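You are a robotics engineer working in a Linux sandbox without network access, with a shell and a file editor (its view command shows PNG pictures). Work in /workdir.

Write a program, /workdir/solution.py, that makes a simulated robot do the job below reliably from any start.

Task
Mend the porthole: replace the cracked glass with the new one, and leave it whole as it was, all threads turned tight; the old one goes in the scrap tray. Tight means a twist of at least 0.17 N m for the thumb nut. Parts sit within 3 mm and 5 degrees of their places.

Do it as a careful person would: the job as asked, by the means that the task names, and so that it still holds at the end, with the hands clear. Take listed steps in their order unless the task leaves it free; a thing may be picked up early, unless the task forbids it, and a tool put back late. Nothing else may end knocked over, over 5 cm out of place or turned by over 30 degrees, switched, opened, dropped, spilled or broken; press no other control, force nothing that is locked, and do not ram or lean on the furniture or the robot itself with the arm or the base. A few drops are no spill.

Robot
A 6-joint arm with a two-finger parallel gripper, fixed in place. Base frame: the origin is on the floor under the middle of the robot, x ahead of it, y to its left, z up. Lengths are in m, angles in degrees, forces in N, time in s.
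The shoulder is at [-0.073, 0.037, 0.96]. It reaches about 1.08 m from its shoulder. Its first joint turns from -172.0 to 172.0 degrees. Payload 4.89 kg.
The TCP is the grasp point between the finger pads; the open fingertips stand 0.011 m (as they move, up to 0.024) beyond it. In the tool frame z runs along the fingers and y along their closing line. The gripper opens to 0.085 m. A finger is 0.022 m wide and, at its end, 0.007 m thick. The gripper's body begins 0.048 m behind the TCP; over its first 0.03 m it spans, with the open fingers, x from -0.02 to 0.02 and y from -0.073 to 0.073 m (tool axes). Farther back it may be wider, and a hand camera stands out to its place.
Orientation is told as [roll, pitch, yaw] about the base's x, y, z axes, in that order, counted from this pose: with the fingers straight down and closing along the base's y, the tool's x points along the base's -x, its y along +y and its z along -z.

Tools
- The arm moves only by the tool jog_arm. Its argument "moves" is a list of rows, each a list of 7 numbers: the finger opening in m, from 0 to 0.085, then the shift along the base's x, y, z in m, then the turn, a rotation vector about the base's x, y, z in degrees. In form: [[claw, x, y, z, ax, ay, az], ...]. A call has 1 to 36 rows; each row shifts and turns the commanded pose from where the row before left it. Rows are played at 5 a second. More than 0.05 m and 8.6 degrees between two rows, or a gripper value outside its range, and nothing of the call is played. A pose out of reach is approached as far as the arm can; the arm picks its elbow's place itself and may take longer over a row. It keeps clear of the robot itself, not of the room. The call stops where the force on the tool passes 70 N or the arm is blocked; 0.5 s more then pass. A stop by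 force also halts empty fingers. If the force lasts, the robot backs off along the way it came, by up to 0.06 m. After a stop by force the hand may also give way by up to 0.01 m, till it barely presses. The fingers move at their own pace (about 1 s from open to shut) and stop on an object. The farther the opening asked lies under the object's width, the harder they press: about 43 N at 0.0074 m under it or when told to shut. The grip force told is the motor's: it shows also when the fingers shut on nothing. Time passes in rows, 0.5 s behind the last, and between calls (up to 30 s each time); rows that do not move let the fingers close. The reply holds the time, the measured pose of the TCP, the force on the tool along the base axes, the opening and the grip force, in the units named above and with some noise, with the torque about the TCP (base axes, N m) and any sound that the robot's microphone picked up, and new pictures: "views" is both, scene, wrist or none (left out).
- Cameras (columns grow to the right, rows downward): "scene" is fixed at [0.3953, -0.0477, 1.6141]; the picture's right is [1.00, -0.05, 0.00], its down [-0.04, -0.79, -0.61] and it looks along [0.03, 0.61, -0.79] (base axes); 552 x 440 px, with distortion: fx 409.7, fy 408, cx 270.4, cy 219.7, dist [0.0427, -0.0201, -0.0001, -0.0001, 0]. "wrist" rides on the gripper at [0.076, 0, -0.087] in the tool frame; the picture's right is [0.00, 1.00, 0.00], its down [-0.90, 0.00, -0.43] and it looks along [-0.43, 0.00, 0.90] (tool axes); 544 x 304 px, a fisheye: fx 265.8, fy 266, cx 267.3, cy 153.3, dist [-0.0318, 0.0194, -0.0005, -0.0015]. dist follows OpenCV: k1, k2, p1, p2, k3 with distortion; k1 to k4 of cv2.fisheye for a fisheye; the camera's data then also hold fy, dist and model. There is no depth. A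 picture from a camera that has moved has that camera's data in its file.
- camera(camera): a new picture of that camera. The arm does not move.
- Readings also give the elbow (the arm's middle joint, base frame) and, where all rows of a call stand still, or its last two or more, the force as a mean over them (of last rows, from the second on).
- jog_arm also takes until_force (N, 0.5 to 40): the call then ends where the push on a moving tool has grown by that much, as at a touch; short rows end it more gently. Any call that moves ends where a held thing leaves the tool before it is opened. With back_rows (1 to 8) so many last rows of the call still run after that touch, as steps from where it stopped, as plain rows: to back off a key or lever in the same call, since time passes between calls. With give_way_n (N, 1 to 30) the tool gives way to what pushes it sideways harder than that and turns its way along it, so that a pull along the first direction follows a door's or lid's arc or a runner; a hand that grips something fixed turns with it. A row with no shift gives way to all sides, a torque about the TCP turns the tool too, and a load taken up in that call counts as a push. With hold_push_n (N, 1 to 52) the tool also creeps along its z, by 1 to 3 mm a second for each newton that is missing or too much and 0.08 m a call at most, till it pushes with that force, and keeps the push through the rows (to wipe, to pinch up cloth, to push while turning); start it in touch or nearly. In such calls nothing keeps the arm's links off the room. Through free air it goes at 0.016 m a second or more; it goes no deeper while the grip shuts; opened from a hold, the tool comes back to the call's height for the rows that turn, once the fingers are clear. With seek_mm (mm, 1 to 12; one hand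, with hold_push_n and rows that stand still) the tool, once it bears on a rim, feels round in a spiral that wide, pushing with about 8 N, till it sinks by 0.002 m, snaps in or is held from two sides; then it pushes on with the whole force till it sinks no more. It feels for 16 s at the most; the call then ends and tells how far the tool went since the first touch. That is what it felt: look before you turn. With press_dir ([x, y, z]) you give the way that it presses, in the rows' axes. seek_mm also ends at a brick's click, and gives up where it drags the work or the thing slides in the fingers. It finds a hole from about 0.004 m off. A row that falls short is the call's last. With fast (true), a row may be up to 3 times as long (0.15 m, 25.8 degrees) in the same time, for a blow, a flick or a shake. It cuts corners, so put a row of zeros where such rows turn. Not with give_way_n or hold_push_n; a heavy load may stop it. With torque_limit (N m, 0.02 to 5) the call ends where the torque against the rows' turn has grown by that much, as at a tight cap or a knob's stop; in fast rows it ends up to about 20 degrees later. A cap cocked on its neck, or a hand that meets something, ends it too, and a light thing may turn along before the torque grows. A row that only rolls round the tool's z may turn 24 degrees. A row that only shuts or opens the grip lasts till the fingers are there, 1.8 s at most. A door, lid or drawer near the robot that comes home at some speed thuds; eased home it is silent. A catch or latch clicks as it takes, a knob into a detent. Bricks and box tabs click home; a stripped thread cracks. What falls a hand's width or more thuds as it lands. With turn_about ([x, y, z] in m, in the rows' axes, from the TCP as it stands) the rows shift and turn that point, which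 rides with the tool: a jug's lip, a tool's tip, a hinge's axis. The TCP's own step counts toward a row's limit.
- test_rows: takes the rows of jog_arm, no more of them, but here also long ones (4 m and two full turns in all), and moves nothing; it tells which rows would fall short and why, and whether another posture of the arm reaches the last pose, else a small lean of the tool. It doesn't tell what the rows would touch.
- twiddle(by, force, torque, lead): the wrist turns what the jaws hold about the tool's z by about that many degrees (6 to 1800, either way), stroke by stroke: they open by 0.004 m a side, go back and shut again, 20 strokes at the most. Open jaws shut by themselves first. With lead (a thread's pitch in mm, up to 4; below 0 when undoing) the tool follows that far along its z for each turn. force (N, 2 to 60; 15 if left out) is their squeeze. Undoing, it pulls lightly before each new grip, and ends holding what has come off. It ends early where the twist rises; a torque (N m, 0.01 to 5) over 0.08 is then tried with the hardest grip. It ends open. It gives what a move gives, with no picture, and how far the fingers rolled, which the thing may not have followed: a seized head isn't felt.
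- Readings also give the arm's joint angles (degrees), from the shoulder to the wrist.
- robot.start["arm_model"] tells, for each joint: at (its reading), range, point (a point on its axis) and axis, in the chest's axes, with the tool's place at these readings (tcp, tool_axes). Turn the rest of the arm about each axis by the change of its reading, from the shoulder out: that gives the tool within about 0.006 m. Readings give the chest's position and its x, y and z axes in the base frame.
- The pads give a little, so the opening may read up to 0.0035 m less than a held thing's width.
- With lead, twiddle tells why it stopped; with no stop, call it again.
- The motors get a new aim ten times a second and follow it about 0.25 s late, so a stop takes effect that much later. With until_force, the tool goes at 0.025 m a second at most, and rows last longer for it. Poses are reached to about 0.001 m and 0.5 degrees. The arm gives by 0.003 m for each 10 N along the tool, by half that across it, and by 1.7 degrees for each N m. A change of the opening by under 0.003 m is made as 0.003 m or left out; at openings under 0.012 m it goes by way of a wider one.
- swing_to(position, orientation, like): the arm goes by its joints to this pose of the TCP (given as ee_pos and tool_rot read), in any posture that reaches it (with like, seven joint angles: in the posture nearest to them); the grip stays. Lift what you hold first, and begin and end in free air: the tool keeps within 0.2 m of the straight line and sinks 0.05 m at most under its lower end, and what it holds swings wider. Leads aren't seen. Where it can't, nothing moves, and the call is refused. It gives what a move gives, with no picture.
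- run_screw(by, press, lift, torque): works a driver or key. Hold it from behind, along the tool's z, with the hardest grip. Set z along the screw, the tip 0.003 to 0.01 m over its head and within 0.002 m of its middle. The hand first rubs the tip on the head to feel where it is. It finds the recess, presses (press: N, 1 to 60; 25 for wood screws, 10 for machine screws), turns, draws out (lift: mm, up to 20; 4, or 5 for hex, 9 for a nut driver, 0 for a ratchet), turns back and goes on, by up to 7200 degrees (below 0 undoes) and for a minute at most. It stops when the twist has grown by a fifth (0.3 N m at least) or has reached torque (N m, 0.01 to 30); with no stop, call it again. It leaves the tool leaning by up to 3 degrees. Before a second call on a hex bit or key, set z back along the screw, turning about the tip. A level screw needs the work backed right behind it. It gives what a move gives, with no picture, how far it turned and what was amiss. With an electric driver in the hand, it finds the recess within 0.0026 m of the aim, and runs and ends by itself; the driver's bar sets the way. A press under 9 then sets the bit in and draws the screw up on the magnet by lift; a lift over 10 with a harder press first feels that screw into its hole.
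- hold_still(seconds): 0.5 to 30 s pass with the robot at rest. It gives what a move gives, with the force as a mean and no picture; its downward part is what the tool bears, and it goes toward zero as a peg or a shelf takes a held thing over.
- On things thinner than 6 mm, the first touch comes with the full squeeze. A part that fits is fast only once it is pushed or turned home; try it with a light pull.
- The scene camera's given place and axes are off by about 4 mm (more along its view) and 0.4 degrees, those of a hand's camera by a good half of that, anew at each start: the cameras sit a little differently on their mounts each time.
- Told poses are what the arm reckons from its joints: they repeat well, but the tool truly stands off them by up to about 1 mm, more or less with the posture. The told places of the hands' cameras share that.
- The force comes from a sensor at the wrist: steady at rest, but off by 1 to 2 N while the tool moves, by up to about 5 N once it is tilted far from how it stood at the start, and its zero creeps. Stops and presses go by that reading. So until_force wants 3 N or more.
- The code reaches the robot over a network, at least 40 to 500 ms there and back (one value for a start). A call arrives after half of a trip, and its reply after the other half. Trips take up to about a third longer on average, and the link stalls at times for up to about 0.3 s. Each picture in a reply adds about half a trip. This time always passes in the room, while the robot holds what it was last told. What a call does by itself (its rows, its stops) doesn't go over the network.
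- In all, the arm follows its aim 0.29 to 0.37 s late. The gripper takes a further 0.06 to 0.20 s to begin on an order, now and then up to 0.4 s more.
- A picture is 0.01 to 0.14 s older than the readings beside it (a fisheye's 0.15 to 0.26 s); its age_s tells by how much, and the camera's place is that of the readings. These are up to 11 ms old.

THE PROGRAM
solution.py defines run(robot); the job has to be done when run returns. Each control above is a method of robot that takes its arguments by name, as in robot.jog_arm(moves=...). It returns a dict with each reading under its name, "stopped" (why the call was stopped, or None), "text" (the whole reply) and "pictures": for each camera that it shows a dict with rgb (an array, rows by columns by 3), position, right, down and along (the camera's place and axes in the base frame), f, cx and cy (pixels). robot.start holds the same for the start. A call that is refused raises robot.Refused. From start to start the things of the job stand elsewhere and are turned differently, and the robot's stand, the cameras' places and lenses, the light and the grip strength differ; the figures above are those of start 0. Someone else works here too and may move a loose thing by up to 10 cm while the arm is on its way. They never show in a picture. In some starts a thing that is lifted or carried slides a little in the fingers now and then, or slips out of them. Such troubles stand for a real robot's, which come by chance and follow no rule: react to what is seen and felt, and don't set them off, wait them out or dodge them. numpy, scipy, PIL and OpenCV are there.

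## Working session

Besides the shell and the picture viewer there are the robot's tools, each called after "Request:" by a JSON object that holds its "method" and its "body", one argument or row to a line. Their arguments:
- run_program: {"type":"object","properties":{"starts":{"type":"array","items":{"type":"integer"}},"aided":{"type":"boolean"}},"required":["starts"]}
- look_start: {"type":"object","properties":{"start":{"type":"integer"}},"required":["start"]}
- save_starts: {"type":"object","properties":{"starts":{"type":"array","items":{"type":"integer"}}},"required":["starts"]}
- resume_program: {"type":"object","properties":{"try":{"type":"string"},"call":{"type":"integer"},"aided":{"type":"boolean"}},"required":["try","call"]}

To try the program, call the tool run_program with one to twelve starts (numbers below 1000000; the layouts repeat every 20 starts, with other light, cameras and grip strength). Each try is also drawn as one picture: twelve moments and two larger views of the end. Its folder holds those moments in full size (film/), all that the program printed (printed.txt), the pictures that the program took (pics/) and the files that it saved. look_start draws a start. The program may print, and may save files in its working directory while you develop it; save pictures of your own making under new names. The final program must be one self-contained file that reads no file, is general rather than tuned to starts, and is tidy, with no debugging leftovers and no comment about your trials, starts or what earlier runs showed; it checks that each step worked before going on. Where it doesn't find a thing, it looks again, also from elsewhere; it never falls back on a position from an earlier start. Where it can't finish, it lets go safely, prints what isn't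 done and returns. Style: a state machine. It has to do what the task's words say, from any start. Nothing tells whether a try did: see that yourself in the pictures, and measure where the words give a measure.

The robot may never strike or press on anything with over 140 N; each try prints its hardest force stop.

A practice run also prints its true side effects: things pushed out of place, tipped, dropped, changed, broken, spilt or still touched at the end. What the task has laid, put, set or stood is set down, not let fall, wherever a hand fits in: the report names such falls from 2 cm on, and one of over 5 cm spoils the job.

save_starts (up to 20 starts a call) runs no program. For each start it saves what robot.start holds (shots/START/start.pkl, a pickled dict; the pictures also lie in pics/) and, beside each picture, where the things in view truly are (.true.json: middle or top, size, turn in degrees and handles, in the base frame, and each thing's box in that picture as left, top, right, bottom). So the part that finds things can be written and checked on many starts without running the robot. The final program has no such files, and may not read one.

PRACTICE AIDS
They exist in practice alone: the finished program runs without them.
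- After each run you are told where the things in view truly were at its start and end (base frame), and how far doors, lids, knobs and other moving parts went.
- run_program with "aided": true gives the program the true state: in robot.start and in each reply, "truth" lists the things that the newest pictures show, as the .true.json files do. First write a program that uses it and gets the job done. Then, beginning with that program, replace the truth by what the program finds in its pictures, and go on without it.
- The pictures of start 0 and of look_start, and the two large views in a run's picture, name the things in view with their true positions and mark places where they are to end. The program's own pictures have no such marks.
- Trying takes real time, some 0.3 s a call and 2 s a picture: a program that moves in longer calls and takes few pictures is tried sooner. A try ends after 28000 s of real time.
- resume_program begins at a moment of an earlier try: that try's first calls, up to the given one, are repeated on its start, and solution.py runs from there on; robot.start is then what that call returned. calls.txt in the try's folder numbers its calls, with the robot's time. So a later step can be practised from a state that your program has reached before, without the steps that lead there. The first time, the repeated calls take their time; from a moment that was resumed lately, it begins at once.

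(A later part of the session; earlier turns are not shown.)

```bash
cd /workdir && cat src/d_find.py
```

```text
# ---------------------------------------------------------------------------------------------
# Knowing where things are
# ---------------------------------------------------------------------------------------------
HOVER = 0.12        # height of the TCP over the table at which the fingers clear the porthole
LIKELY = 0.42       # agreement below which a find is no find
CELL = 0.004        # step of the map of the table
LOOM = 2.2          # how steeply an unknown thing is taken to rise from its outline
OUTLINE = 0.5       # weight of a nut's outline beside the agreement of its lines
ALL_ROUND = (-135, -45, 45, 135)


def pulled_in(place, limit):
    """The place, brought nearer to the robot if it lies beyond that distance."""
    scale = min(1.0, limit / np.linalg.norm(place[:2]))
    return np.array([place[0] * scale, place[1] * scale, place[2]])


def depth_inside(region):
    """For each cell of the table's map, how far it lies inside a region."""
    padded = np.pad(region, 1).astype(np.uint8)
    return CELL * cv2.distanceTransform(padded, cv2.DIST_L2, 5)[1:-1, 1:-1]


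def turned_like(where, model, folds):
    """Of the poses in which a thing looks the same, the one that is nearest to a model pose."""
    if not folds:
        axis = where[:3, 2]
        return pose(where[:3, 3], bearing(axis) if abs(axis[2]) < 0.9999 else 0, tilt_of(where))
    options = [where @ pose(yaw=360 * i / folds) for i in range(folds)]
    return max(options, key=lambda option: option[:3, 0] @ model[:3, 0])


class Bench:
    """The things on the table, and the ways of finding them with the cameras."""

    def __init__(self, arm):
        self.arm = arm
        self.frame, self.tray, self.board = Frame("frame"), Tray("scrap tray"), Board("board")
        frame = self.frame
        self.old_glass = Glass("cracked glass", frame, pose((0, 0, 0.028)))
        self.new_glass = Glass("new glass", frame, self.old_glass.seat, fitted=False)
        self.gasket = Gasket("gasket", frame, pose((0, 0, 0.039)))
        self.bezel = Bezel("bezel", frame, pose((0, 0, 0.047)))
        self.guard = Guard("guard", frame, pose((0, 0, 0.056)))
        self.nuts = [Nut(name + " nut", frame, pose(polar(STUD_CIRCLE, 120 * i, 0.06)))
                     for i, name in enumerate(("first", "second", "third"))]
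        self.parts = [self.old_glass, self.new_glass, self.gasket, self.bezel, self.guard, *self.nuts]
        self.spots = self.bare = self.unknown = None
        self.surveys = 0
        self.album = []     # views of the frame with nothing astray on it, and the hand's poses

    def relief(self, *without):
        things = [self.frame, self.tray, self.board, *self.parts]
        return Relief([thing for thing in things if thing not in without])

    def place(self, thing, where):
        thing.where = where
        for part in self.parts:
            if part.fitted and part.holder is thing:
                part.where = where @ part.seat

    def travel(self, goal):
        """The poses by which the empty hand gets to a goal over the top of everything."""
        aim = self.arm.aim
        if apart(aim, goal) < 0.004 and abs(self.arm.turn_to(goal)) < 3:
            return [goal]
        ends = [raised(end, max(0.0, TABLE + HOVER - end[2, 3])) for end in (aim, goal)]
        return [*[end for end, own in zip(ends, (aim, goal)) if end[2, 3] > own[2, 3]], goal]

    def headroom(self, points):
        """How far points are above the things on the table that are no part of the job."""
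        if self.unknown is None:
            return points[..., 2] - TABLE
        cells = np.round((points[..., :2] - self.spots[0, 0, :2]) / CELL).astype(int)
        cells = np.clip(cells, 0, len(self.unknown) - 1)
        return points[..., 2] - self.unknown[cells[..., 1], cells[..., 0]]

    def view_from(self, place, yaw, pitch=0.0):
        limit = 0.92 - 0.3 * max(0.0, place[2] - 0.9) - 0.004 * pitch
        hand = pose(pulled_in(place, limit), yaw, pitch)
        hand = raised(hand, max(0.0, -self.headroom(apply(hand, hand_points(WIDE))).min()))
        return self.arm.look(*self.travel(hand))

    def views_of(self, place, height, turns):
        """Views from over a place, with the camera swung round it by each of the turns."""
        self.arm.opening = WIDE
        spot = np.r_[place[:2], max(TABLE + HOVER - 0.02, place[2] + height)]
        middle = self.arm.heading(spot)
        turns = sorted(turns, reverse=bool(self.arm.wrist < 0))
        return [self.view_from(spot, middle + turn) for turn in turns]

    def overviews(self, centre):
        """Three views from high up along the table, from a little elsewhere each time."""
        self.arm.opening = WIDE
        middle = np.r_[centre[:2], TABLE + 0.28] - polar(0.03, 137.5 * self.surveys)
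        self.surveys += 1
        sides = sorted((-0.2, 0.0, 0.2), reverse=bool(self.arm.aim[1, 3] > centre[1]))
        return [self.view_from(middle + (0, side, 0), 0, 18) for side in sides]

    def spot(self, thing, views, centre, radius):
        """The best fit of the frame, the tray or the board within a radius of a centre."""
        seeds = strewn(centre, radius, int(3000 + 150000 * radius ** 2))
        where, score = search(thing.marks, seeds, views, 2 * LEVEL)[0]
        if thing.where is not None:
            where = turned_like(where, thing.where, 4 if thing is self.frame else thing.folds)
        return where, score

    def follow(self, thing, views, least=0.0):
        """Finds the frame, the tray or the board anew in views of its place, and tells whether
        that worked. A shift of less than least is put down to the views."""
        for radius in (0.01, 0.14):
            where, score = self.spot(thing, views, thing.where[:3, 3], radius)
            if score > LIKELY:
                if apart(where, thing.where) >= least:
                    self.place(thing, where)
                return True
        return False

    def check(self, thing):
        """Looks where the frame or the tray stands now."""
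        self.arm.opening = WIDE
        for _ in range(3):
            before = thing.where
            height = HOVER if thing is self.frame else 0.17
            yaw = yaw_of(before) if thing is self.frame else self.arm.heading(before[:3, 3])
            view = self.view_from(before[:3, 3] + height * UP, yaw)
            if not self.follow(thing, [view]):
                self.survey()
            elif apart(before, thing.where) < 0.01:
                return
        raise Mishap("the %s is not to be found" % thing.name)

    def discover(self):
        """Finds the frame roughly: in the scene picture, else by looking round with the hand."""
        centre = np.array([0.5, 0.2, TABLE])
        scene = View(self.arm.robot.camera(camera="scene")["pictures"]["scene"])
        where, score = self.spot(self.frame, [scene], centre, 0.7)
        for angle in (35, 70, 0, -35, -70):
            if score > LIKELY:
                break
            place = polar(0.7, angle, TABLE + 0.3)
            where, score = self.spot(self.frame, [self.view_from(place, angle, 18)], place, 0.35)
        if score <= LIKELY:
            raise Mishap("the porthole is not to be found")
        self.place(self.frame, where)

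    def calibrate(self):
        """Views the whole porthole from four sides. That tells which way it faces, and how the
        wrist camera really sits on the hand."""
        place = self.frame.where[:3, 3]
        far = self.views_of(place, 0.2, (0,))
        where, score = search(Frame.marks, strewn(place, 0.03, 5000), far, LEVEL + UPRIGHT)[0]
        if score < LIKELY:
            raise Mishap("the porthole is not where it seemed to be")
        self.arm.mount = raised(self.arm.mount, TABLE - where[2, 3])
        self.place(self.frame, raised(where, TABLE - where[2, 3]))
        views = far + self.views_of(self.frame.where[:3, 3], HOVER, ALL_ROUND)
        spreads = np.r_[[0.003] * 3, [0.006] * 3, 0.003, 0.003, 0.03]

        def fitted(marks, start):
            def place(x):
                for view in views:
                    view.camera = view.hand @ nudged(self.arm.mount, x[:6])
                return nudged(start, np.r_[x[6:8], 0, 0, 0, x[8]])
            x = adjust(marks, place, views, spreads, (7, 6, 5, 4, 3, 2, 2, 1.5, 1.5))
            return place(x), nudged(self.arm.mount, x[:6])

        where = fitted(Frame.marks, self.frame.where)[0]
        holes = Frame.assembled[Frame.assembled[:, 12] == HOLE]
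        where = max((where @ pose(yaw=90 * i) for i in range(4)),
                    key=lambda option: agreement(holes, option, views))
        where, mount = fitted(Frame.assembled, where)
        if min(agreement(marks, where, views) for marks in (Frame.marks, holes)) < LIKELY:
            raise Mishap("the views of the porthole do not agree")
        self.arm.mount = mount
        self.place(self.frame, where)
        self.remember(views[1:])

    def remember(self, views):
        self.album = [(view, np.linalg.inv(self.frame.where) @ view.hand) for view in views]

    def changes(self):
        """Views that show only what is new on the frame; brass is hard to make out on brass."""
        self.arm.opening = WIDE
        return [self.arm.look(*self.travel(self.frame.where @ hand)).against(earlier)
                for earlier, hand in self.album]

    def survey(self):
        """Looks over the table for the frame, the tray, the board and the bare cloth between."""
        centre = self.frame.where[:3, 3]
        views = self.overviews(centre)
        for thing in (self.frame, self.tray, self.board):
            if thing.where is None or not self.follow(thing, views):
                where, score = self.spot(thing, views, centre, 0.45)
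                if score > LIKELY:
                    self.place(thing, where)
        steps = np.arange(-0.44, 0.44, CELL)
        self.spots = np.dstack(np.meshgrid(centre[0] + steps, centre[1] + steps, TABLE))
        green = [np.nan_to_num(view.share(GREEN, self.spots)) for view in views]
        self.bare = cv2.medianBlur((np.max(green, axis=0) > 0.5).astype(np.uint8), 3) > 0
        known = self.bare | (self.relief().height(self.spots) > TABLE + 0.001)
        self.unknown = TABLE + np.minimum(LOOM * depth_inside(~known), 0.24)
        return views

    def free_spots(self, part, room):
        """Places on the bare table with that much room round them, nearest to the part first."""
        free = self.bare & (self.relief(part).height(self.spots) < TABLE + 0.001)
        roomy = (depth_inside(free) > room) & (np.linalg.norm(self.spots[..., :2], axis=2) < 0.88)
        spots = self.spots[::2, ::2][roomy[::2, ::2]]
        return spots[np.argsort(np.linalg.norm(spots - part.where[:3, 3], axis=1))]

    def shun(self, part):
        """Strikes the place of a part off the bare table: something may lie under it."""
        if self.bare is not None:
            self.bare &= np.linalg.norm((self.spots - part.where[:3, 3])[..., :2], axis=2) > part.radius

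    def candidates(self, part, views, centre, radius):
        """Fits of a loose part within a radius of a centre, best first. It has to rest on
        something, and cannot be where something else is."""
        relief = self.relief(part)
        twins = [other.where[:3, 3] for other in self.parts if type(other) is type(part)
                 and other is not part and other.where is not None]

        def plausible(poses):
            corners, places = placed(part.corners, poses), poses[:, :3, 3]
            possible = ((corners[..., 2].min(1) > TABLE - 0.004)
                        & (np.linalg.norm(places[:, :2] - centre[:2], axis=1) < radius + 0.01)
                        & (poses[:, 2, 2] >= np.cos(np.radians(part.steepest + 0.1)) - 1e-3)
                        & ~relief.inside(placed(part.core, poses)).any(1))
            for twin in twins:
                possible &= np.linalg.norm(places - twin, axis=1) > 0.9 * part.radius
            afloat = np.maximum(relief.clearance(corners) - part.belly - 0.004, 0)
            strange = self.headroom(places) < -0.05
            return possible * np.where(strange, 0.6, 1) / (1 + (afloat / 0.01) ** 2)

        seeds = fallen(part, centre, radius, int(min(20000 + 3e6 * radius ** 2, 90000)), relief)
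        if part.where is not None:
            seeds = np.vstack([seeds, scattered(part.where[None], 500, FREE)])
        found = search(part.marks, seeds, views, FREE, plausible, 0.005 + radius / 10)
        if isinstance(part, Nut):
            found += [refine(part.marks, found[0][0] @ pose(2 * height * UP, pitch=180), views, FREE)
                      for height in (0.007, part.waist)]
        fits = [self.levelled(part, fit, views, relief) for fit in found]
        if isinstance(part, Nut):
            fits = [(where, score + OUTLINE * (np.mean([view.contrast(part.blocks, where)
                                                        for view in views]) - 0.5))
                    for where, score in fits]
        fits = [(where, score * plausible(where[None])[0]) for where, score in fits]
        return sorted(fits, key=lambda fit: -fit[1])

    @staticmethod
    def levelled(part, fit, views, relief):
        """The fit with the part lying flat, unless the views speak for a tilt. On even ground a
        nut cannot lean just a little."""
        where, score = fit
        middle = part.corners.mean(0)
        flat = pose(yaw=yaw_of(where)) if where[2, 2] > 0 else pose(pitch=180)
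        flat[:3, 3] = apply(where, middle) - flat[:3, :3] @ middle
        flat, flat_score = refine(part.marks, flat, views, FREE * (1, 1, 1, 1e-3, 1e-3, 1))
        even = np.ptp(relief.height(apply(flat, part.corners))) < 0.002
        doubt = 0.25 if isinstance(part, Nut) and even and abs(where[2, 2]) > 0.9 else 0.05
        return (flat, flat_score) if flat_score > score - doubt else fit

    def examine(self, part, place):
        """The best fit of a part in close views of a place."""
        fit = self.candidates(part, self.views_of(place, 0.1, (-50, 50)), place, 0.035)[0]
        found = fit[0][:3, 3]
        if fit[1] > part.sure - 0.25 and np.linalg.norm((found - place)[:2]) > 0.02:
            fit = self.candidates(part, self.views_of(found, 0.1, (-50, 50)), found, 0.02)[0]
        return fit

    def specks(self, nut, views):
        """Places on the table where the views show a lone speck of brass, the clearest first."""
        steps = np.arange(-1.0, 1.0, CELL)
        spots = np.dstack(np.meshgrid(steps, steps, TABLE + 0.008))
        brass = [np.nan_to_num(view.share(BRASS, spots)).astype(np.float32) for view in views]
        lone = np.sort([blur(share, 1.5) - 2 * blur(share, 6) for share in brass], axis=0)[-2:].mean(0)
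        peaks = (lone == cv2.dilate(lone, np.ones((9, 9)))) & (lone > 0.12)
        for other in self.nuts:
            if other is not nut:
                peaks &= np.linalg.norm(spots - other.where[:3, 3], axis=2) > 0.022
        return spots[peaks][np.argsort(-lone[peaks])][:3]

    def sightings(self, part):
        """Fits of a loose part in a widening search: where it was last, round that place, on the
        frame, and anywhere on the table."""
        middle, tried = self.frame.where[:3, 3], []

        def closer_looks(views, centre, radius, count):
            places = [where[:3, 3] for where, _ in self.candidates(part, views, centre, radius)]
            if isinstance(part, Nut):
                places = [*self.specks(part, views), *places[:2]]
            for place in places[:count]:
                if all(np.linalg.norm(place - other) > 0.015 for other in tried):
                    tried.append(place)
                    yield self.examine(part, place)

        if part.where is not None:
            last = part.where[:3, 3]
            yield self.examine(part, last)
            if isinstance(part, Nut):
                yield self.astray_on_frame(part)
            yield from closer_looks(self.views_of(last, 0.19, (-90, 0, 90)), last, 0.16, 4)
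        yield from closer_looks(self.survey(), middle, 0.42, 6)
        if isinstance(part, Nut):
            scene = View(self.arm.robot.camera(camera="scene")["pictures"]["scene"])
            for place in self.specks(part, [scene]):
                yield self.examine(part, place)

    def astray_on_frame(self, nut):
        """The best fit of a nut among what is new on the frame, where it shows no outline."""
        changes = self.changes()
        where, score = self.candidates(nut, changes, self.frame.where[:3, 3], 0.11)[0]
        if score > 0.12:
            views = changes + self.views_of(where[:3, 3], 0.1, (-50, 50))
            where, score = self.candidates(nut, views, where[:3, 3], 0.012)[0]
        return where, score + OUTLINE * 0.6

    def locate(self, part):
        """Searches for a loose part till it is found for sure, or takes the best likely find."""
        where, best = None, 0.0
        for fit in self.sightings(part):
            if fit[1] > best:
                where, best = fit
            if best > part.sure:
                break
        if best < part.sure - 0.18:
            raise Mishap("the %s is not to be found" % part.name)
        part.where = turned_like(where, part.where, part.folds)

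    def look_at(self, part):
        """Brings the part's place up to date. A loose nut may turn out to be on its stud."""
        if part.fitted:
            self.check(part.holder)
            return
        self.locate(part)
        if isinstance(part, Nut):
            off = np.linalg.inv(self.frame.where @ part.seat) @ part.where
            part.fitted = bool(np.linalg.norm(off[:2, 3]) < 0.003 and -0.003 < off[2, 3] < 0.012
                               and tilt_of(off) < 12)

    def lies_aside(self, part):
        """Whether the part lies flat, neither on the frame nor in the tray."""
        ground = Relief([self.frame, self.tray]).height(part.where[:3, 3])
        return not part.fitted and tilt_of(part.where) < 5 and ground < TABLE + 0.001

    def gasket_clings(self):
        """Whether the bezel, lying flat, has the gasket under it."""
        place = self.bezel.where[:3, 3]
        return place[2] - self.relief(self.bezel, self.gasket).highest(place, 0.025) > Bezel.belly / 2

    def confirm_seat(self, part):
        """Checks by sight that a part that was just set on the frame sits in its seat."""
        views = self.views_of(self.frame.where[:3, 3], HOVER, ALL_ROUND)
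        if not self.follow(self.frame, views):
            raise Mishap("the frame is not where it was")
        seat = self.frame.where @ part.seat
        where, score = refine(part.marks, seat, views, FREE)
        off = np.linalg.inv(seat) @ where
        if score < LIKELY or np.linalg.norm(off[:3, 3]) > 0.003 or tilt_of(off) > 4:
            raise Mishap("the %s does not sit right" % part.name)
        part.fitted, part.where = True, seat
        self.remember(views)
```

```bash
cd /workdir && cat src/e_hand.py; cat x_drop.py x_b.py seg.sh sh.sh
```

```text
# ---------------------------------------------------------------------------------------------
# Handling the parts
# ---------------------------------------------------------------------------------------------
GAP = 0.007             # how far a carried part keeps above what is under it
DRAG = 0.025            # how far a part is drawn when the fingers have no room round it
NUT_LEAN = (-25, 65)    # how far the hand can be pitched near the table, for its camera and body


def lean_of(grip):
    """By how much a part is pitched in the hand."""
    return np.degrees(np.arctan2(grip[0, 2], grip[2, 2]))


def righting_pitch(grip):
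    """The hand's pitch that stands the held part upright, or else on its rim, and the tilt left."""
    for rest in (0, 90, -90):
        wanted = wrap(rest - lean_of(grip))
        pitch = np.clip(wanted, *NUT_LEAN)
        if abs(wanted - pitch) <= 12:
            return pitch, abs(rest)
    return 0.0, 180


class Handler:
    """Takes, carries and sets down one part at a time."""

    def __init__(self, arm, bench):
        self.arm, self.bench = arm, bench
        self.held = None
        self.grip = None        # pose of the held part in the hand

    def surroundings(self, part):
        """The relief without the part, and without what may cling to it or lie inside it."""
        bench = self.bench
        nested = {bench.bezel: [bench.gasket], bench.gasket: [bench.old_glass]}
        return bench.relief(part, *nested.get(part, []))

    def choose(self, options, part, margin=0.004, openings=None):
        """Of (cost, hand pose) pairs, the pose that is cheapest, clear of things and in reach.
        Failed attempts at the part bring in an element of chance."""
        relief = self.surroundings(part)
        points = np.vstack([hand_points(gap) for gap in openings or (part.opening, part.width)])
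        ranked = []
        for cost, hand in options:
            twist = abs(wrap(yaw_of(hand) - self.arm.heading(hand[:3, 3])))
            filled = apply(hand, points)
            clearance = min(relief.clearance(filled),
                            self.bench.headroom(filled[points[:, 2] > 0.045]).min())
            if twist < (WRIST_LIMIT if tilt_of(hand) < 25 else 125) and clearance > -0.001:
                cost += (twist / 150) ** 2 + 400 * max(0.0, margin - clearance)
                ranked.append((cost + part.attempts * RANDOM.random(), hand))
        for _, hand in sorted(ranked, key=lambda entry: entry[0])[:12]:
            if self.arm.reaches(raised(hand, 0.06), hand):
                return hand
        raise Cramped("the hand finds no room for the %s" % part.name)

    def grasps(self, part):
        """The ways to take a loose part, with their costs."""
        if isinstance(part, Nut) and tilt_of(part.where) > 1:
            return self.tumbled_grasps(part)
        spins = range(0, 360, 120 if part.folds else 15)
        hands = [part.where @ pose(yaw=spin) @ pose(part.grip, flip)
                 for spin in spins for flip in (0, 180)]
        facing = yaw_of(part.where if part.folds else self.bench.frame.where)
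        return [(abs(wrap(yaw_of(hand) - facing)) / 200, hand) for hand in hands]

    @staticmethod
    def tumbled_grasps(nut):
        """The ways to take a nut across its rim. Those are cheapest from which it can be set down
        nearest to upright; the others only serve to bring it into the open."""
        options = []
        for spin in range(0, 360, 15):
            closing = (nut.where @ pose(yaw=spin))[:3, 1]
            if abs(closing[2]) > 0.55:
                continue
            level = pose(apply(nut.where, nut.waist * UP), bearing(closing) - 90, 0,
                         np.degrees(np.arcsin(closing[2])))
            for pitch in (-15, 0, 15, 30, 45, 60):
                for depth in (0.019, 0.0215, 0.024):
                    hand = level @ pose(pitch=pitch) @ pose(depth * UP)
                    grip = np.linalg.inv(hand) @ nut.where
                    back, rest = righting_pitch(grip)
                    left = abs(wrap(lean_of(grip) + back)) - rest
                    options.append((rest / 20 + (tilt_of(hand) + abs(back)) / 100
                                    + abs(left) / 20 + 60 * depth, hand))
        return options

    def take(self, part):
        """Closes the fingers on a part that has just been looked at, and lifts it."""
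        arm = self.arm
        try:
            if part.attempts % 3 == 2 and not part.fitted:
                raise Cramped("the %s cannot be taken where it lies" % part.name)
            hand = part.where @ pose(part.grip) if part.fitted else self.choose(
                self.grasps(part), part, 0.002 if isinstance(part, Nut) else 0.004)
        except Cramped:
            self.drag(part)
            raise
        finally:
            part.attempts += 1
        arm.opening, part.fitted = part.opening, False
        arm.move(*self.bench.travel(hand @ pose(0.028 * UP)))
        if arm.feel(hand, 6, 0.003) and np.linalg.norm((hand - arm.hand)[:3, 3]) > 0.0037:
            raise Mishap("the fingers met something on their way to the %s" % part.name)
        grip = np.linalg.inv(arm.hand) @ part.where
        aside = apply(grip, part.waist * UP)[1]
        grip[1, 3] += np.sign(aside) * part.grip[1] - aside
        arm.set_fingers(part.squeeze)
        if not -0.0045 < arm.width - part.width < 0.002:
            raise Mishap("the fingers did not close on the %s" % part.name)
        self.held, self.grip = part, grip
        self.lift()
        part.attempts = 0

    def drag(self, part):
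        """Draws a part towards the open, with the shut fingertips pressing lightly on its top."""
        arm, relief = self.arm, self.surroundings(part)
        corners = apply(part.where, part.corners)
        top = corners[corners[:, 2] > corners[:, 2].max() - 0.002].mean(0)

        def crowding(way):
            ahead = corners + np.linspace(0.2, 1, 5)[:, None, None] * polar(DRAG, way)
            heights = relief.height(ahead)
            return np.maximum(heights - ahead[..., 2], 0).mean() + 0.1 * heights.mean()

        way = min(RANDOM.uniform(0, 360, 12), key=crowding)
        options = [(100 * shift, pose(top + polar(shift, way, finger_reach(0)), yaw))
                   for shift in (0, 0.004, 0.008) for yaw in range(0, 360, 20)]
        hand = self.choose(options, part, 0.002, (0.0,))
        arm.opening = 0.0
        arm.move(*self.bench.travel(raised(hand, 0.012)))
        if arm.feel(raised(hand, -0.006), 4, 0.001):
            arm.feel(pose(polar(DRAG, way)) @ arm.aim, 7, 0.003)
        arm.move(raised(arm.aim, 0.02))

    def clear_height(self, hand, relief):
        """The height of the hand, at that place and turn, at which it and its part are clear."""
        part, where = self.held, hand @ self.grip
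        corners = apply(where, part.corners) - part.belly * UP
        points = apply(hand, hand_points(part.width + 0.01))
        ground = relief.highest(apply(where, part.waist * UP), part.radius + 0.008)
        rise = max(ground - corners[:, 2].min(), -relief.clearance(points),
                   -self.bench.headroom(np.vstack([corners, points])).min())
        return hand[2, 3] + rise + GAP

    def lift(self):
        """Raises the held part clear of what it rested on, or off the studs."""
        arm, part = self.arm, self.held
        rise = self.clear_height(arm.aim, self.surroundings(part)) - arm.aim[2, 3]
        if arm.feel(raised(arm.aim, max(rise, GAP)), 9, 0.003):
            self.release()
            raise Mishap("the %s does not come free" % part.name)

    def carry(self, goal):
        """Carries the held part low over the things on the table, till it is just above the goal."""
        arm, relief = self.arm, self.surroundings(self.held)
        turn, lean = arm.turn_to(goal), abs(tilt_of(goal) - tilt_of(arm.aim))
        count = int(max(apart(arm.aim, goal) / 0.012, (abs(turn) + lean) / 7)) + 1
        path = [arm.aim, *between(arm.aim, goal, turn, count)]
        heights = np.pad([self.clear_height(hand, relief) for hand in path], 1, "edge")
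        heights = np.max([heights[:-2], heights[1:-1], heights[2:]], axis=0)
        path = [raised(hand, height - hand[2, 3]) for hand, height in zip(path, heights)]
        if arm.play(arm.rows(path, 0.016), until_force=7 + lean / 20):
            raise Mishap("the %s met something on its way" % self.held.name)
        arm.trim_aim()
        self.check_held()

    def check_held(self):
        if self.arm.width < self.held.width - 0.0045:
            raise Dropped("the %s is no longer between the fingers" % self.held.name)

    def lower(self, goal, beyond):
        """Lowers the held part till it bears on something. Tells how far above the goal that is."""
        self.arm.feel(raised(goal, -beyond), 4, 0.0015)
        self.check_held()
        return self.arm.hand[2, 3] - goal[2, 3]

    def part_with(self):
        """Notes that the held part is out of the hand, somewhere near where it was held."""
        if self.held is not None:
            self.held.where = self.arm.hand @ self.grip
        self.held = None

    def release(self):
        """Opens the fingers a little and draws them straight back."""
        arm = self.arm
        opening = min(WIDE, arm.width + 0.012) if self.held is None else self.held.opening
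        self.part_with()
        arm.set_fingers(opening)
        arm.move(arm.aim @ pose(0.035 * UP), step=0.015)

    def resting(self, place, yaw, pitch):
        """The hand's pose at which the held part rests on the level of a place."""
        hand = pose(yaw=yaw, pitch=pitch)
        where = hand @ self.grip
        hand[:2, 3] = place[:2] - apply(where, self.held.waist * UP)[:2]
        hand[2, 3] = place[2] - apply(where, self.held.corners)[:, 2].min()
        return hand

    def set_down(self, goal):
        self.carry(goal)
        self.lower(goal, 0.006)
        self.release()

    def park(self):
        """Sets the held part down on the bare table, upright if one turn of the hand can do that."""
        arm, part = self.arm, self.held
        part.where = arm.hand @ self.grip
        pitch, rest = righting_pitch(self.grip)
        spots = self.bench.free_spots(part, max(part.radius + 0.018, 0.034))
        spots = spots[:120:8] if abs(pitch) < 30 else spots[::1 + len(spots) // 40]
        relief, points = self.surroundings(part), hand_points(part.opening)
        options = []
        for spot in spots:
            for turn in range(-180, 180, 20):
                yaw = yaw_of(arm.aim) + turn
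                hand, opposite = (self.resting(spot, yaw + half, pitch) for half in (0, 180))
                twist = abs(wrap(yaw - arm.heading(spot)))
                if rest and (abs(twist - 90) > 25 or relief.clearance(apply(opposite, points)) < 0):
                    continue
                options.append((8 * apart(hand, arm.aim) + abs(turn) / 250, hand))
        self.set_down(self.choose(options, part, 0.001))

    def sight_grip(self, view):
        """Measures how the part sits in the fingers, in which it may have slid."""
        part, own = self.held, [view.in_hand()]
        near = refine(part.marks, self.grip, own, GRIPPED / 4)
        freedom = GRIPPED * ((1, 1, 0.05, 1, 0.05, 1) if isinstance(part, Nut) else 1)
        far = search(part.marks, scattered(self.grip[None], 3000, 1.5 * freedom), own, freedom)[0]
        self.grip = (far if far[1] > near[1] + 0.18 else near)[0]

    def seat_hand(self, seat, yaw):
        """The hand's pose that brings the held part to a seat; at that yaw if the part is round."""
        if self.held.folds:
            return seat @ np.linalg.inv(self.grip)
        hand = pose(yaw=yaw, pitch=-lean_of(self.grip))
        hand[:3, 3] = seat[:3, 3] - (hand @ self.grip)[:3, 3]
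        return hand

    def insert(self, seat, tolerance, yaw):
        """Brings the held part to a seat, given in the frame's axes, and lowers it home. Tells
        how far above the seat it came to rest."""
        arm, frame, part = self.arm, self.bench.frame, self.held
        goal = self.seat_hand(frame.where @ seat, yaw)
        for _ in range(3):
            self.carry(goal)
            view, before = arm.look(), goal
            self.sight_grip(view)
            if not self.bench.follow(frame, [view], least=0.002):
                raise Mishap("the frame is not where it was")
            goal = self.seat_hand(frame.where @ seat, yaw)
            if np.abs(goal - before)[:3, 3].max() < 0.003:
                break
        above = arm.aim[2, 3] - goal[2, 3]
        for shift in [np.zeros(3)] + [polar(0.0013, angle) for angle in (0, 180, 60, 240, 120, 300)]:
            aim = pose(shift) @ goal
            arm.move(raised(aim, above), step=0.004)
            height = self.lower(aim, 0.005)
            if height < tolerance:
                return height
            above = height + 0.003
            arm.move(raised(arm.aim, 0.003), step=0.004)
        raise Mishap("the %s does not go home" % part.name)

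import os as _os
_RNG = np.random.default_rng(int.from_bytes(_os.urandom(4), "little"))
_DROPS = {}
def _carry(self, goal, f=Handler.carry):
    job = _ST["job"]; part = self.held; key = (part.name, job.pending.__name__[:3])
    chance = _CHANCE(part)
    if _DROPS.get(key, 0) >= _MOST or _RNG.random() > chance: return f(self, goal)
    arm = self.arm; play = arm.play
    def cut(rows, **k):
        arm.play = play
        n = int(_RNG.integers(0, len(rows))); _DROPS[key] = _DROPS.get(key, 0) + 1
        for r in rows[n:]: r[0] = min(WIDE, part.width + 0.008)
        arm.opening = min(WIDE, part.width + 0.008)
        play(rows[:n + 2], **k); _log("DROP", part.name, n, len(rows), _f(arm.hand @ self.grip))
        raise Dropped("let fall on purpose")
    arm.play = cut
    try: f(self, goal)
    finally: arm.play = play
Handler.carry = _carry
def _final(self, f=Job.finish):
    self.pending, p = self.test_nuts, self.pending
    try: self.free_hand(); self.bench.check(self.bench.frame)
    except Exception: pass
    self.pending = p; f(self)
Job.finish = _final

_ST["resume"] = "/workdir/runs/023_start346/state167.pk"; _ST["stop"] = "fit_guard"
TIME_LIMIT = 1000
#!/bin/bash
# seg.sh run t0 t1 [grep -v pattern]
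awk -v a=$2 -v b=$3 '{ if (match($0,/t=[0-9.]+/)) t=substr($0,RSTART+2,RLENGTH-2)+0; if (t>=a && t<=b) print }' /workdir/runs/$1/log.txt | grep -Ev "${4:-^XXX}" | sed -E 's/stopped in row/row/; s/until_force/uf/; s/: the force on the tool.*//' | cut -c1-165
#!/bin/bash
# sh.sh run t0 t1 [grep -v pattern]  (compact)
/workdir/seg.sh $1 $2 $3 "${4:-pic|SPOT|CANDID|w 0.08|SURVEY}" | sed -E 's/uf=([0-9]+)[.0-9]*/uf\1/; s/ q7.* row/ row/; s/ q7.*//; s/Tz [-0-9.]+ //; s/, /,/g' | cut -c1-150
```

```bash
cd /workdir && cat src/b_things.py
```

```text
# ---------------------------------------------------------------------------------------------
# The things of the job. Each has its origin in the middle of its underside. Its marks are what
# the cameras look for; its blocks are convex lumps that the hand has to keep clear of.
# ---------------------------------------------------------------------------------------------
TABLE = 0.74
STUD_CIRCLE = 0.047
STUD_TOP = 0.069
LUG = (STUD_CIRCLE, 0, 0)


def drum(radius, low, high, centre=(0, 0, 0)):
    return np.array([polar(radius, angle, z) + centre
                     for z in (low, high) for angle in range(0, 360, 30)])


def around(times, *blocks):
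    return [apply(pose(yaw=360 * i / times), block) for block in blocks for i in range(times)]


def hoop(inner, outer, height):
    return around(12, np.array([polar(radius, angle, z) for radius in (inner, outer)
                                for angle in (-16, 16) for z in (0, height)]))


def glass_rim(z, side):
    """The near half of the upper rim shines, and so does the far half of the lower one, which
    refraction lifts to half height."""
    marks = ring(RIDGE, 0.0254, z, 40)
    marks[:, 6:9] = marks[:, 9:12] = side * 0.98 * marks[:, :3] * (1, 1, 0) / 0.0254 + 0.19 * UP
    return marks


def knurl(radius, z, count):
    """Upright lines round a wall."""
    marks = ring(EDGE, radius, z, count, face=0)
    marks[:, 3:6] = UP
    return marks


def side_on(marks):
    """The marks, showing only where their face is turned almost fully to the camera."""
    return marks * np.r_[[1] * 6, [0.19] * 6, 1]


class Thing:
    """Something on the table. It looks the same in as many turns about z as it has folds."""
    belly = 0.0     # depth of what may cling to its underside

    def __init__(self, name):
        self.name = name
        self.where = None


class Frame(Thing):
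    folds = 1
    marks = np.vstack([ring(EDGE, 0.0706, 0.0288, 72), ring(BRASS, 0.063, 0.028, 18),
                       repeated(4, line(EDGE, (0.0845, -0.07, 0.0184), (0.0845, 0.07, 0.0184), 16),
                                ring(WOOD, 0.009, 0.02, 3, centre=(0.068, 0.068, 0)))])
    blocks = [box((-0.085, 0.085), (-0.085, 0.085), (0, 0.02)), drum(0.072, 0, 0.028),
              *hoop(0.027, 0.031, 0.032), *around(3, drum(0.003, 0, STUD_TOP, LUG))]
    assembled = np.vstack([marks, ring(EDGE, 0.0076, 0.076, 12),
                           repeated(3, ring(HOLE, 0.0033, 0.074, 10, centre=LUG))])


class Tray(Thing):
    folds = 2
    floor = 0.004
    marks = repeated(2, line(EDGE, (0.06, -0.05, 0.031), (0.06, 0.05, 0.031), 12),
                     line(EDGE, (-0.045, 0.065, 0.031), (0.045, 0.065, 0.031), 12),
                     ring(RED, 0.047, 0.02, 8, span=(0, 180)))
    blocks = [box((-0.06, 0.06), (-0.065, 0.065), (0, floor)),
              *around(2, box((0.056, 0.06), (-0.065, 0.065), (0, 0.032)),
                      box((-0.06, 0.06), (0.061, 0.065), (0, 0.032)))]


class Board(Thing):
    folds = 4
    marks = repeated(4, line(EDGE, (0.115, -0.105, 0.009), (0.115, 0.105, 0.009), 12),
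                     line(EDGE, (0.109, -0.1, 0.009), (0.109, 0.1, 0.009), 11),
                     line(GREY, (0.097, -0.1, 0.01), (0.097, 0.1, 0.01), 5))
    blocks = [box((-0.115, 0.115), (-0.115, 0.115), (0, 0.01))]


class Part(Thing):
    """A part of the porthole. It is taken across its width with the TCP at grip, and belongs at
    seat in the axes of its holder. While it is fitted there, it goes where the holder goes."""
    folds = 0       # a round part has none
    waist = 0.005   # height of its middle
    steepest = 50   # the most that it may lean when it lies loose
    sure = 0.6      # agreement at which a find needs no second opinion
    core = np.zeros((0, 3))     # points well inside it, where nothing else can be

    def __init__(self, name, holder, seat, fitted=True):
        super().__init__(name)
        self.holder, self.seat, self.fitted = holder, seat, fitted
        self.corners = np.vstack(self.blocks)
        self.attempts = 0       # how often in a row it could not be taken


class Nut(Part):
    radius, width, opening, squeeze, grip = 0.0125, 0.0245, 0.036, 0.016, (0, 0, 0.031)
    waist, steepest = 0.0095, 180
    marks = np.vstack([ring(EDGE, 0.0121, 0.014, 24, wall=True), ring(HOLE, 0.0031, 0.014, 12),
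                       ring(BRASS, 0.008, 0.014, 8), ring(BRASS, 0.0122, waist, 8, face=0),
                       ring(EDGE, 0.0121, 0.0055, 24, face=-1, wall=True),
                       ring(EDGE, 0.0068, 0, 12, face=-1), ring(HOLE, 0.003, 0, 12, face=-1),
                       ring(BRASS, 0.0095, 0.005, 8, face=-1),
                       side_on(ring(EDGE, 0.0068, 0, 24, face=0)),
                       side_on(ring(BRASS, 0.0068, 0.002, 12, face=0)),
                       side_on(knurl(0.0122, waist, 36))])
    blocks = [drum(0.0125, 0.005, 0.014), drum(0.007, 0, 0.005)]
    core = ring(BRASS, 0.0075, waist, 8)[:, :3]


class Guard(Part):
    radius, width, opening, squeeze, grip = 0.056, 0.0157, 0.030, 0.006, (0, 0, 0.037)
    folds = 3
    marks = np.vstack([ring(EDGE, 0.0077, 0.02, 12), ring(GREY, 0.004, 0.02, 4),
                       repeated(3, ring(EDGE, 0.0089, 0.004, 12, centre=LUG, span=(-155, 155)),
                                ring(HOLE, 0.0033, 0.004, 6, centre=LUG),
                                ring(GREY, 0.006, 0.004, 5, centre=LUG),
                                line(GREY, (0.012, 0, 0.012), (0.036, 0, 0.004), 3))])
    blocks = [drum(0.008, 0.006, 0.02),
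              *around(3, drum(0.009, 0, 0.004, LUG),
                      box((0.008, 0.024), (-0.002, 0.002), (0.008, 0.013)),
                      box((0.024, 0.04), (-0.002, 0.002), (0.003, 0.008)))]


class Bezel(Part):
    radius, width, opening, squeeze, grip = 0.056, 0.060, 0.072, 0.050, (0.002, 0, 0.021)
    folds = 3
    belly = 0.008
    marks = np.vstack([ring(EDGE, 0.0199, 0.009, 30), ring(BRASS, 0.025, 0.009, 12),
                       repeated(3, ring(EDGE, 0.0295, 0.009, 10, span=(16, 104)),
                                ring(EDGE, 0.0088, 0.009, 10, centre=LUG, span=(-130, 130)),
                                ring(HOLE, 0.0035, 0.009, 6, centre=LUG),
                                line(EDGE, (0.031, 0.0061, 0.009), (0.04, 0.0061, 0.009), 2),
                                line(EDGE, (0.031, -0.0061, 0.009), (0.04, -0.0061, 0.009), 2),
                                ring(BRASS, 0.006, 0.009, 3, centre=LUG))])
    blocks = [*hoop(0.02, 0.03, 0.009),
              *around(3, drum(0.009, 0, 0.009, LUG), box((0.03, 0.04), (-0.006, 0.006), (0, 0.009)))]


class Gasket(Part):
    """It is soft, so it is taken by its wall, with one finger inside."""
    radius, width, opening, squeeze, grip = 0.029, 0.0115, 0.022, 0.005, (0, 0.0235, 0.0262)
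    sure = 0.5
    marks = np.vstack([ring(EDGE, 0.0288, 0.008, 36, wall=True), ring(EDGE, 0.021, 0.008, 30),
                       ring(RED, 0.025, 0.008, 16)])
    blocks = hoop(0.021, 0.029, 0.008)


class Glass(Part):
    radius, width, opening, squeeze, grip = 0.026, 0.0518, 0.066, 0.043, (0, 0, 0.029)
    sure = 0.7
    marks = np.vstack([glass_rim(0.0163, 1), glass_rim(0.0075, -1)])
    blocks = [drum(0.026, 0, 0.016)]


class Relief:
    """The heights of the table and of some things on it, on a grid of millimetres."""
    SIZE = 1600
    CORNER = np.array([-0.3, -0.5])

    def __init__(self, things):
        self.grid = np.full((self.SIZE, self.SIZE), TABLE, np.float32)
        self.blocks = [apply(thing.where, block) for thing in things if thing.where is not None
                       for block in thing.blocks]
        for block in sorted(self.blocks, key=lambda corners: corners[:, 2].max()):
            hull = cv2.convexHull(self.cells(block).astype(np.int32))
            cv2.fillConvexPoly(self.grid, hull, float(block[:, 2].max()))

    def solid(self):
        """The space that the things fill, in layers of cubes of two millimetres."""
        solid = np.zeros((50, self.SIZE // 2, self.SIZE // 2), np.uint8)
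        for block in self.blocks:
            hull = cv2.convexHull(self.cells(block).astype(np.int32) // 2)
            for layer in solid[self.layers(block).min():self.layers(block).max() + 1]:
                cv2.fillConvexPoly(layer, hull, 1)
        return solid

    @staticmethod
    def layers(points):
        return np.clip((points[..., 2] - TABLE) * 500 - 0.25, 0, 49).astype(int)

    def inside(self, points):
        cells = self.cells(points) // 2
        return self.solid[self.layers(points), cells[..., 1], cells[..., 0]] > 0

    def cells(self, points):
        return np.clip((points[..., :2] - self.CORNER) * 1000 + 0.5, 0, self.SIZE - 1).astype(int)

    def height(self, points):
        cells = self.cells(points)
        return self.grid[cells[..., 1], cells[..., 0]]

    def clearance(self, points):
        return (points[..., 2] - self.height(points)).min(-1)

    def highest(self, place, radius):
        """The greatest height within a radius of a place."""
        column, row = self.cells(place)
        reach = int(1000 * radius)
        rows, columns = np.ogrid[-reach:reach + 1, -reach:reach + 1]
        patch = self.grid[row - reach:row + reach + 1, column - reach:column + reach + 1]
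        return float(patch[np.hypot(rows, columns) <= reach].max())


def placed(points, poses):
    """Up to sixty of the points, at each of many poses."""
    points = points[::1 + len(points) // 60]
    return points @ poses[:, :3, :3].transpose(0, 2, 1) + poses[:, None, :3, 3]


def strewn(centre, radius, count, leans=0.0):
    """Random poses on the table within a radius of a centre, leaning by the given angles."""
    reach, angle = radius * np.sqrt(RANDOM.random(count)), RANDOM.uniform(0, 2 * np.pi, count)
    spins = RANDOM.uniform(0, 360, (2, count))
    poses = np.tile(pose((0, 0, TABLE)), (count, 1, 1))
    angles = np.c_[spins[0], np.broadcast_to(leans, count), spins[1]]
    poses[:, :3, :3] = Rotation.from_euler("zyz", angles, degrees=True).as_matrix()
    poses[:, :2, 3] = centre[:2] + np.c_[reach * np.cos(angle), reach * np.sin(angle)]
    return poses


def fallen(part, centre, radius, count, relief):
    """Random poses in which a part might have come to rest on the relief."""
    if isinstance(part, Nut):
        leans = RANDOM.choice([0, 0, 180, 180, 42, 90, -1, -1], count)
        leans = np.where(leans < 0, np.degrees(np.arccos(RANDOM.uniform(-1, 1, count))), leans)
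    else:
        leans = np.abs(RANDOM.normal(0, 18, count)) * (RANDOM.random(count) < 0.6)
    poses = strewn(centre, radius, count, leans)
    for batch in batches(poses):
        batch[:, 2, 3] -= relief.clearance(placed(part.corners, batch))
    poses[:, 2, 3] += part.belly * RANDOM.integers(2, size=count)
    return poses
```

```bash
cd /workdir && ls runs | tail -15; for s in 398 386; do echo == $s; grep -E "PROF|STRAIN|##" runs/027_start$s/log.txt | sed -E 's/idle [-0-9.]+ //; s/STRAIN //; s/ nut//' | cut -c1-110 | awk 'NR>12' | head -90; done
```

```text
024_start379
025_start346
026_start346
027_start380
027_start381
027_start383
027_start384
027_start385
027_start386
027_start388
027_start391
027_start394
027_start396
027_start397
027_start398
== 398
third -35 most 0.27: 4 8 8 11 11 15 29
first -35 most 0.14: 4 6 7 9 10 11 16
first -35 most 0.31: 9 33
PROF COUNT stalled [49, 8, 7] [807, 807, 807] [(1.0, 0)] t=1145
first -40 most 0.41: 6 29 43
first 30 most 0.14: -12 -11 -5 -7 -4 -2
first -70 most 0.42: 6 9 11 17 19 44
second -40 most 0.35: 37
second 30 most 0.14: -12 -9 -4 -4 -5 -2
second -70 most 0.38: 8 10 13 11 20 40
third -40 most 0.39: 21 40
third 30 most 0.13: -12 -9 -8 -6 -4 -3
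third -70 most 0.44: 7 9 12 11 15 45
## t=1221 tests: not yet tight: first nut, second nut, third nut
second 35 most 0.11: 3 -9 -2 -4 -2 -2 -1
third 35 most 0.10: -4 -8 -4 -4 -3 -4 -8
first -35 most 0.35: 7 27 37
second -20 most 0.08: 4 7 8 10
third -20 most 0.09: 5 7 8 11
PROF COUNT before [52, -6, -7] [807, 807, 807] [(1.0, 0)] t=1299
first -35 most 0.35: 8 18 21 29 31 31 38
second -35 most 0.37: 4 15 16 12 27 39
third -35 most 0.24: 6 14 20 26 18 9 25
third -35 most 0.39: 20 41
PROF COUNT stalled [72, 4, 9] [807, 807, 807] [(1.0, 0)] t=1364
first -40 most 0.39: 27 41
first 30 most 0.32: -11 -30
first -70 most 0.31: 33
second -40 most 0.33: 21 30 23 14 18 36
second 30 most 0.16: -13 -8 -3 -5 -4 -2
second -70 most 0.35: 8 10 11 17 17 38
third -40 most 0.38: 19 40
third 30 most 0.18: -16 -8 -12 -2 -2 -2
third -70 most 0.40: 12 13 18 16 18 42
## t=1437 tests: not yet tight: second nut, third nut
first 35 most 0.39: -11 -29 -24 -37 -29 -19 -15
third 35 most 0.10: -8 -8 -6 -4 -1 -2 -7
second -35 most 0.30: 33
first -20 most 0.25: 15 16 12 28
third -20 most 0.10: 5 9 9 11
PROF COUNT before [60, 6, -7] [807, 807, 807] [(1.0, 0)] t=1512
first -35 most 0.34: 19 22 15 15 31 36
second -35 most 0.31: 33
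third -35 most 0.24: 5 17 25 26 20 7 24
third -35 most 0.35: 21 38
PROF COUNT stalled [68, 8, 9] [807, 807, 807] [(1.0, 0)] t=1570
first -40 most 0.32: 35
first 30 most 0.22: -19
first -70 most 0.42: 45
second -40 most 0.31: 31 34
second 30 most 0.14: -10 -9 -11 -6 -5 -6
second -70 most 0.43: 14 11 20 31 46
third -40 most 0.37: 17 39
third 30 most 0.17: -15 -7 -8 -5 0 -1
third -70 most 0.36: 11 12 14 19 14 38
## t=1633 tests: not yet tight: second nut, third nut
first 35 most 0.39: -14 -24 -20 -37 -29 -23 -13
third 35 most 0.20: -2 -7 -7 -3 -4 -2 -17
second -35 most 0.31: 29 13 31 33
first -20 most 0.29: 20 13 13 32
third -20 most 0.09: 5 9 11 12
PROF COUNT before [59, 24, -6] [807, 807, 807] [(1.0, 0)] t=1712
first -35 most 0.31: 21 17 10 29 34
second -35 most 0.34: 11 8 25 37
third -35 most 0.31: 8 22 33
PROF COUNT stalled [63, 26, 8] [807, 807, 807] [(1.0, 0)] t=1755
first -40 most 0.32: 17 22 16 15 35
first 30 most 0.32: -29
first -70 most 0.32: 35
second -40 most 0.31: 21 12 17 34
second 30 most 0.31: -28
second -70 most 0.33: 36
third -40 most 0.39: 19 42
third 30 most 0.16: -13 -11 -7 -7 -4 -4
third -70 most 0.39: 10 11 13 17 19 42
## t=1816 tests: not yet tight: third nut
first 35 most 0.37: -4 -25 -23 -35 -30 -21 -14
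second 35 most 0.41: -8 17 -25 -20 -21 -38 -32
third -35 most 0.39: 22 42
first -20 most 0.25: 9 18 13 28
second -20 most 0.31: 16 31 34
PROF COUNT before [60, 22, 8] [807, 807, 807] [(1.0, 0)] t=1891
first -35 most 0.34: 22 15 6 31 37
second -35 most 0.40: 7 16 32 43
third -35 most 0.37: 16 40
PROF COUNT stalled [63, 26, 10] [807, 807, 807] [(1.0, 0)] t=1935
## t=1935 Not done: tests
== 386
second -35 most 0.09: 3 4 5 6 8 9 9
third -35 most 0.37: 3 7 9 10 15 17 36
first -35 most 0.03: 1 1 2 1 2 1 2
second -35 most 0.26: 17 21 25 20 12 14 26
first -35 most 0.05: 0 1 2 4 2 2 1
first -35 most 0.04: 0 0 2 1 3 3 1
first -35 most 0.04: 1 3 1 2 2 2 1
first -35 most 0.04: 2 1 1 2 1 2 2
first -35 most 0.08: 2 2 0 4 7 0 3
first -35 most 0.29: 2 2 2 2 8 24 28
PROF COUNT stalled [248, 23, 8] [808, 807, 807] [(0.0, 0)] t=1323
first -40 most 0.43: 23 23 17 4 26 41
first 30 most 0.02: -4 -3 -4 -4 -4 -4
first -70 most 0.37: 2 2 2 2 15 35
second -40 most 0.39: 18 38
second 30 most 0.24: -25
second -70 most 0.33: 32
third -40 most 0.32: 14 28 31
third 30 most 0.20: -21
third -70 most 0.35: 34
## t=1384 tests: not yet tight: first nut
second 35 most 0.29: -9 -24 -17 -6 -23 -29 -24
third 35 most 0.20: -9 -20 -17 -16 -14 -10 -11
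first -35 most 0.26: 26 6 3 2 2 3 4
second -20 most 0.31: 10 26 31
third -20 most 0.22: 9 14 19 22
PROF COUNT before [281, 31, 2] [807, 807, 807] [(0.0, 0)] t=1466
first -35 most 0.31: 6 31
second -35 most 0.34: 3 16 33
third -35 most 0.35: 14 26 18 12 19 34
PROF COUNT stalled [288, 32, 8] [807, 807, 807] [(0.0, 0)] t=1509
first -40 most 0.35: 10 29 35
first 30 most 0.03: -3 -3 -2 -3 -3 -3
first -70 most 0.35: 2 2 1 2 7 35
second -40 most 0.34: 13 11 34
second 30 most 0.30: -30
second -70 most 0.34: 34
third -40 most 0.39: 18 38
third 30 most 0.25: -26
third -70 most 0.36: 35
## t=1568 tests: not yet tight: first nut
second 35 most 0.34: -17 -17 -10 -29 -35 -31 -23
third 35 most 0.18: -8 -15 -19 -13 -12 -11 -12
first -35 most 0.41: 8 24 40
second -20 most 0.27: 16 26 24 27
third -20 most 0.25: 7 17 20 24
PROF COUNT before [292, 35, 2] [807, 807, 807] [(0.0, 0)] t=1647
first -35 most 0.42: 10 23 41
second -35 most 0.33: 6 12 19 33
third -35 most 0.38: 24 23 17 6 24 37
PROF COUNT stalled [293, 36, 8] [807, 807, 807] [(0.0, 0)] t=1693
first -40 most 0.36: 5 20 35
first 30 most 0.04: -5 -4 -3 -3 -3 -2
first -70 most 0.37: 2 1 1 3 2 36
second -40 most 0.36: 8 12 16 36
second 30 most 0.27: -27
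second -70 most 0.35: 35
third -40 most 0.31: 9 30
third 30 most 0.21: -22
third -70 most 0.42: 41
## t=1752 tests: not yet tight: first nut
second 35 most 0.39: -6 -10 -29 -40 -30 -25 -19
third 35 most 0.25: -20 -20 -25 -20 -13 -16 -11
first -35 most 0.36: 7 17 35
second -20 most 0.34: 10 6 22 33
third -20 most 0.21: 6 16 17 20
PROF COUNT before [294, 36, 2] [807, 807, 807] [(0.0, 0)] t=1830
first -35 most 0.29: 9 19 29 2 10 9 13
second -35 most 0.36: 10 12 16 35
third -35 most 0.30: 10 25 18 6 24 28 29
PROF COUNT stalled [317, 36, 14] [807, 807, 807] [(0.0, 0)] t=1883
first -40 most 0.35: 7 19 20 26 28 34
first 30 most 0.20: -17 -21
first -70 most 0.30: 29
second -40 most 0.36: 8 14 16 36
second 30 most 0.27: -27
second -70 most 0.32: 32
third -40 most 0.39: 15 39
third 30 most 0.27: -27
third -70 most 0.39: 39
PROF COUNT DONE [337, 35, 16] [807, 807, 807] [(1.0, 0)] t=1936
## t=1936 Done: the porthole has its new glass and is tight; the old glass is in the tray.
```

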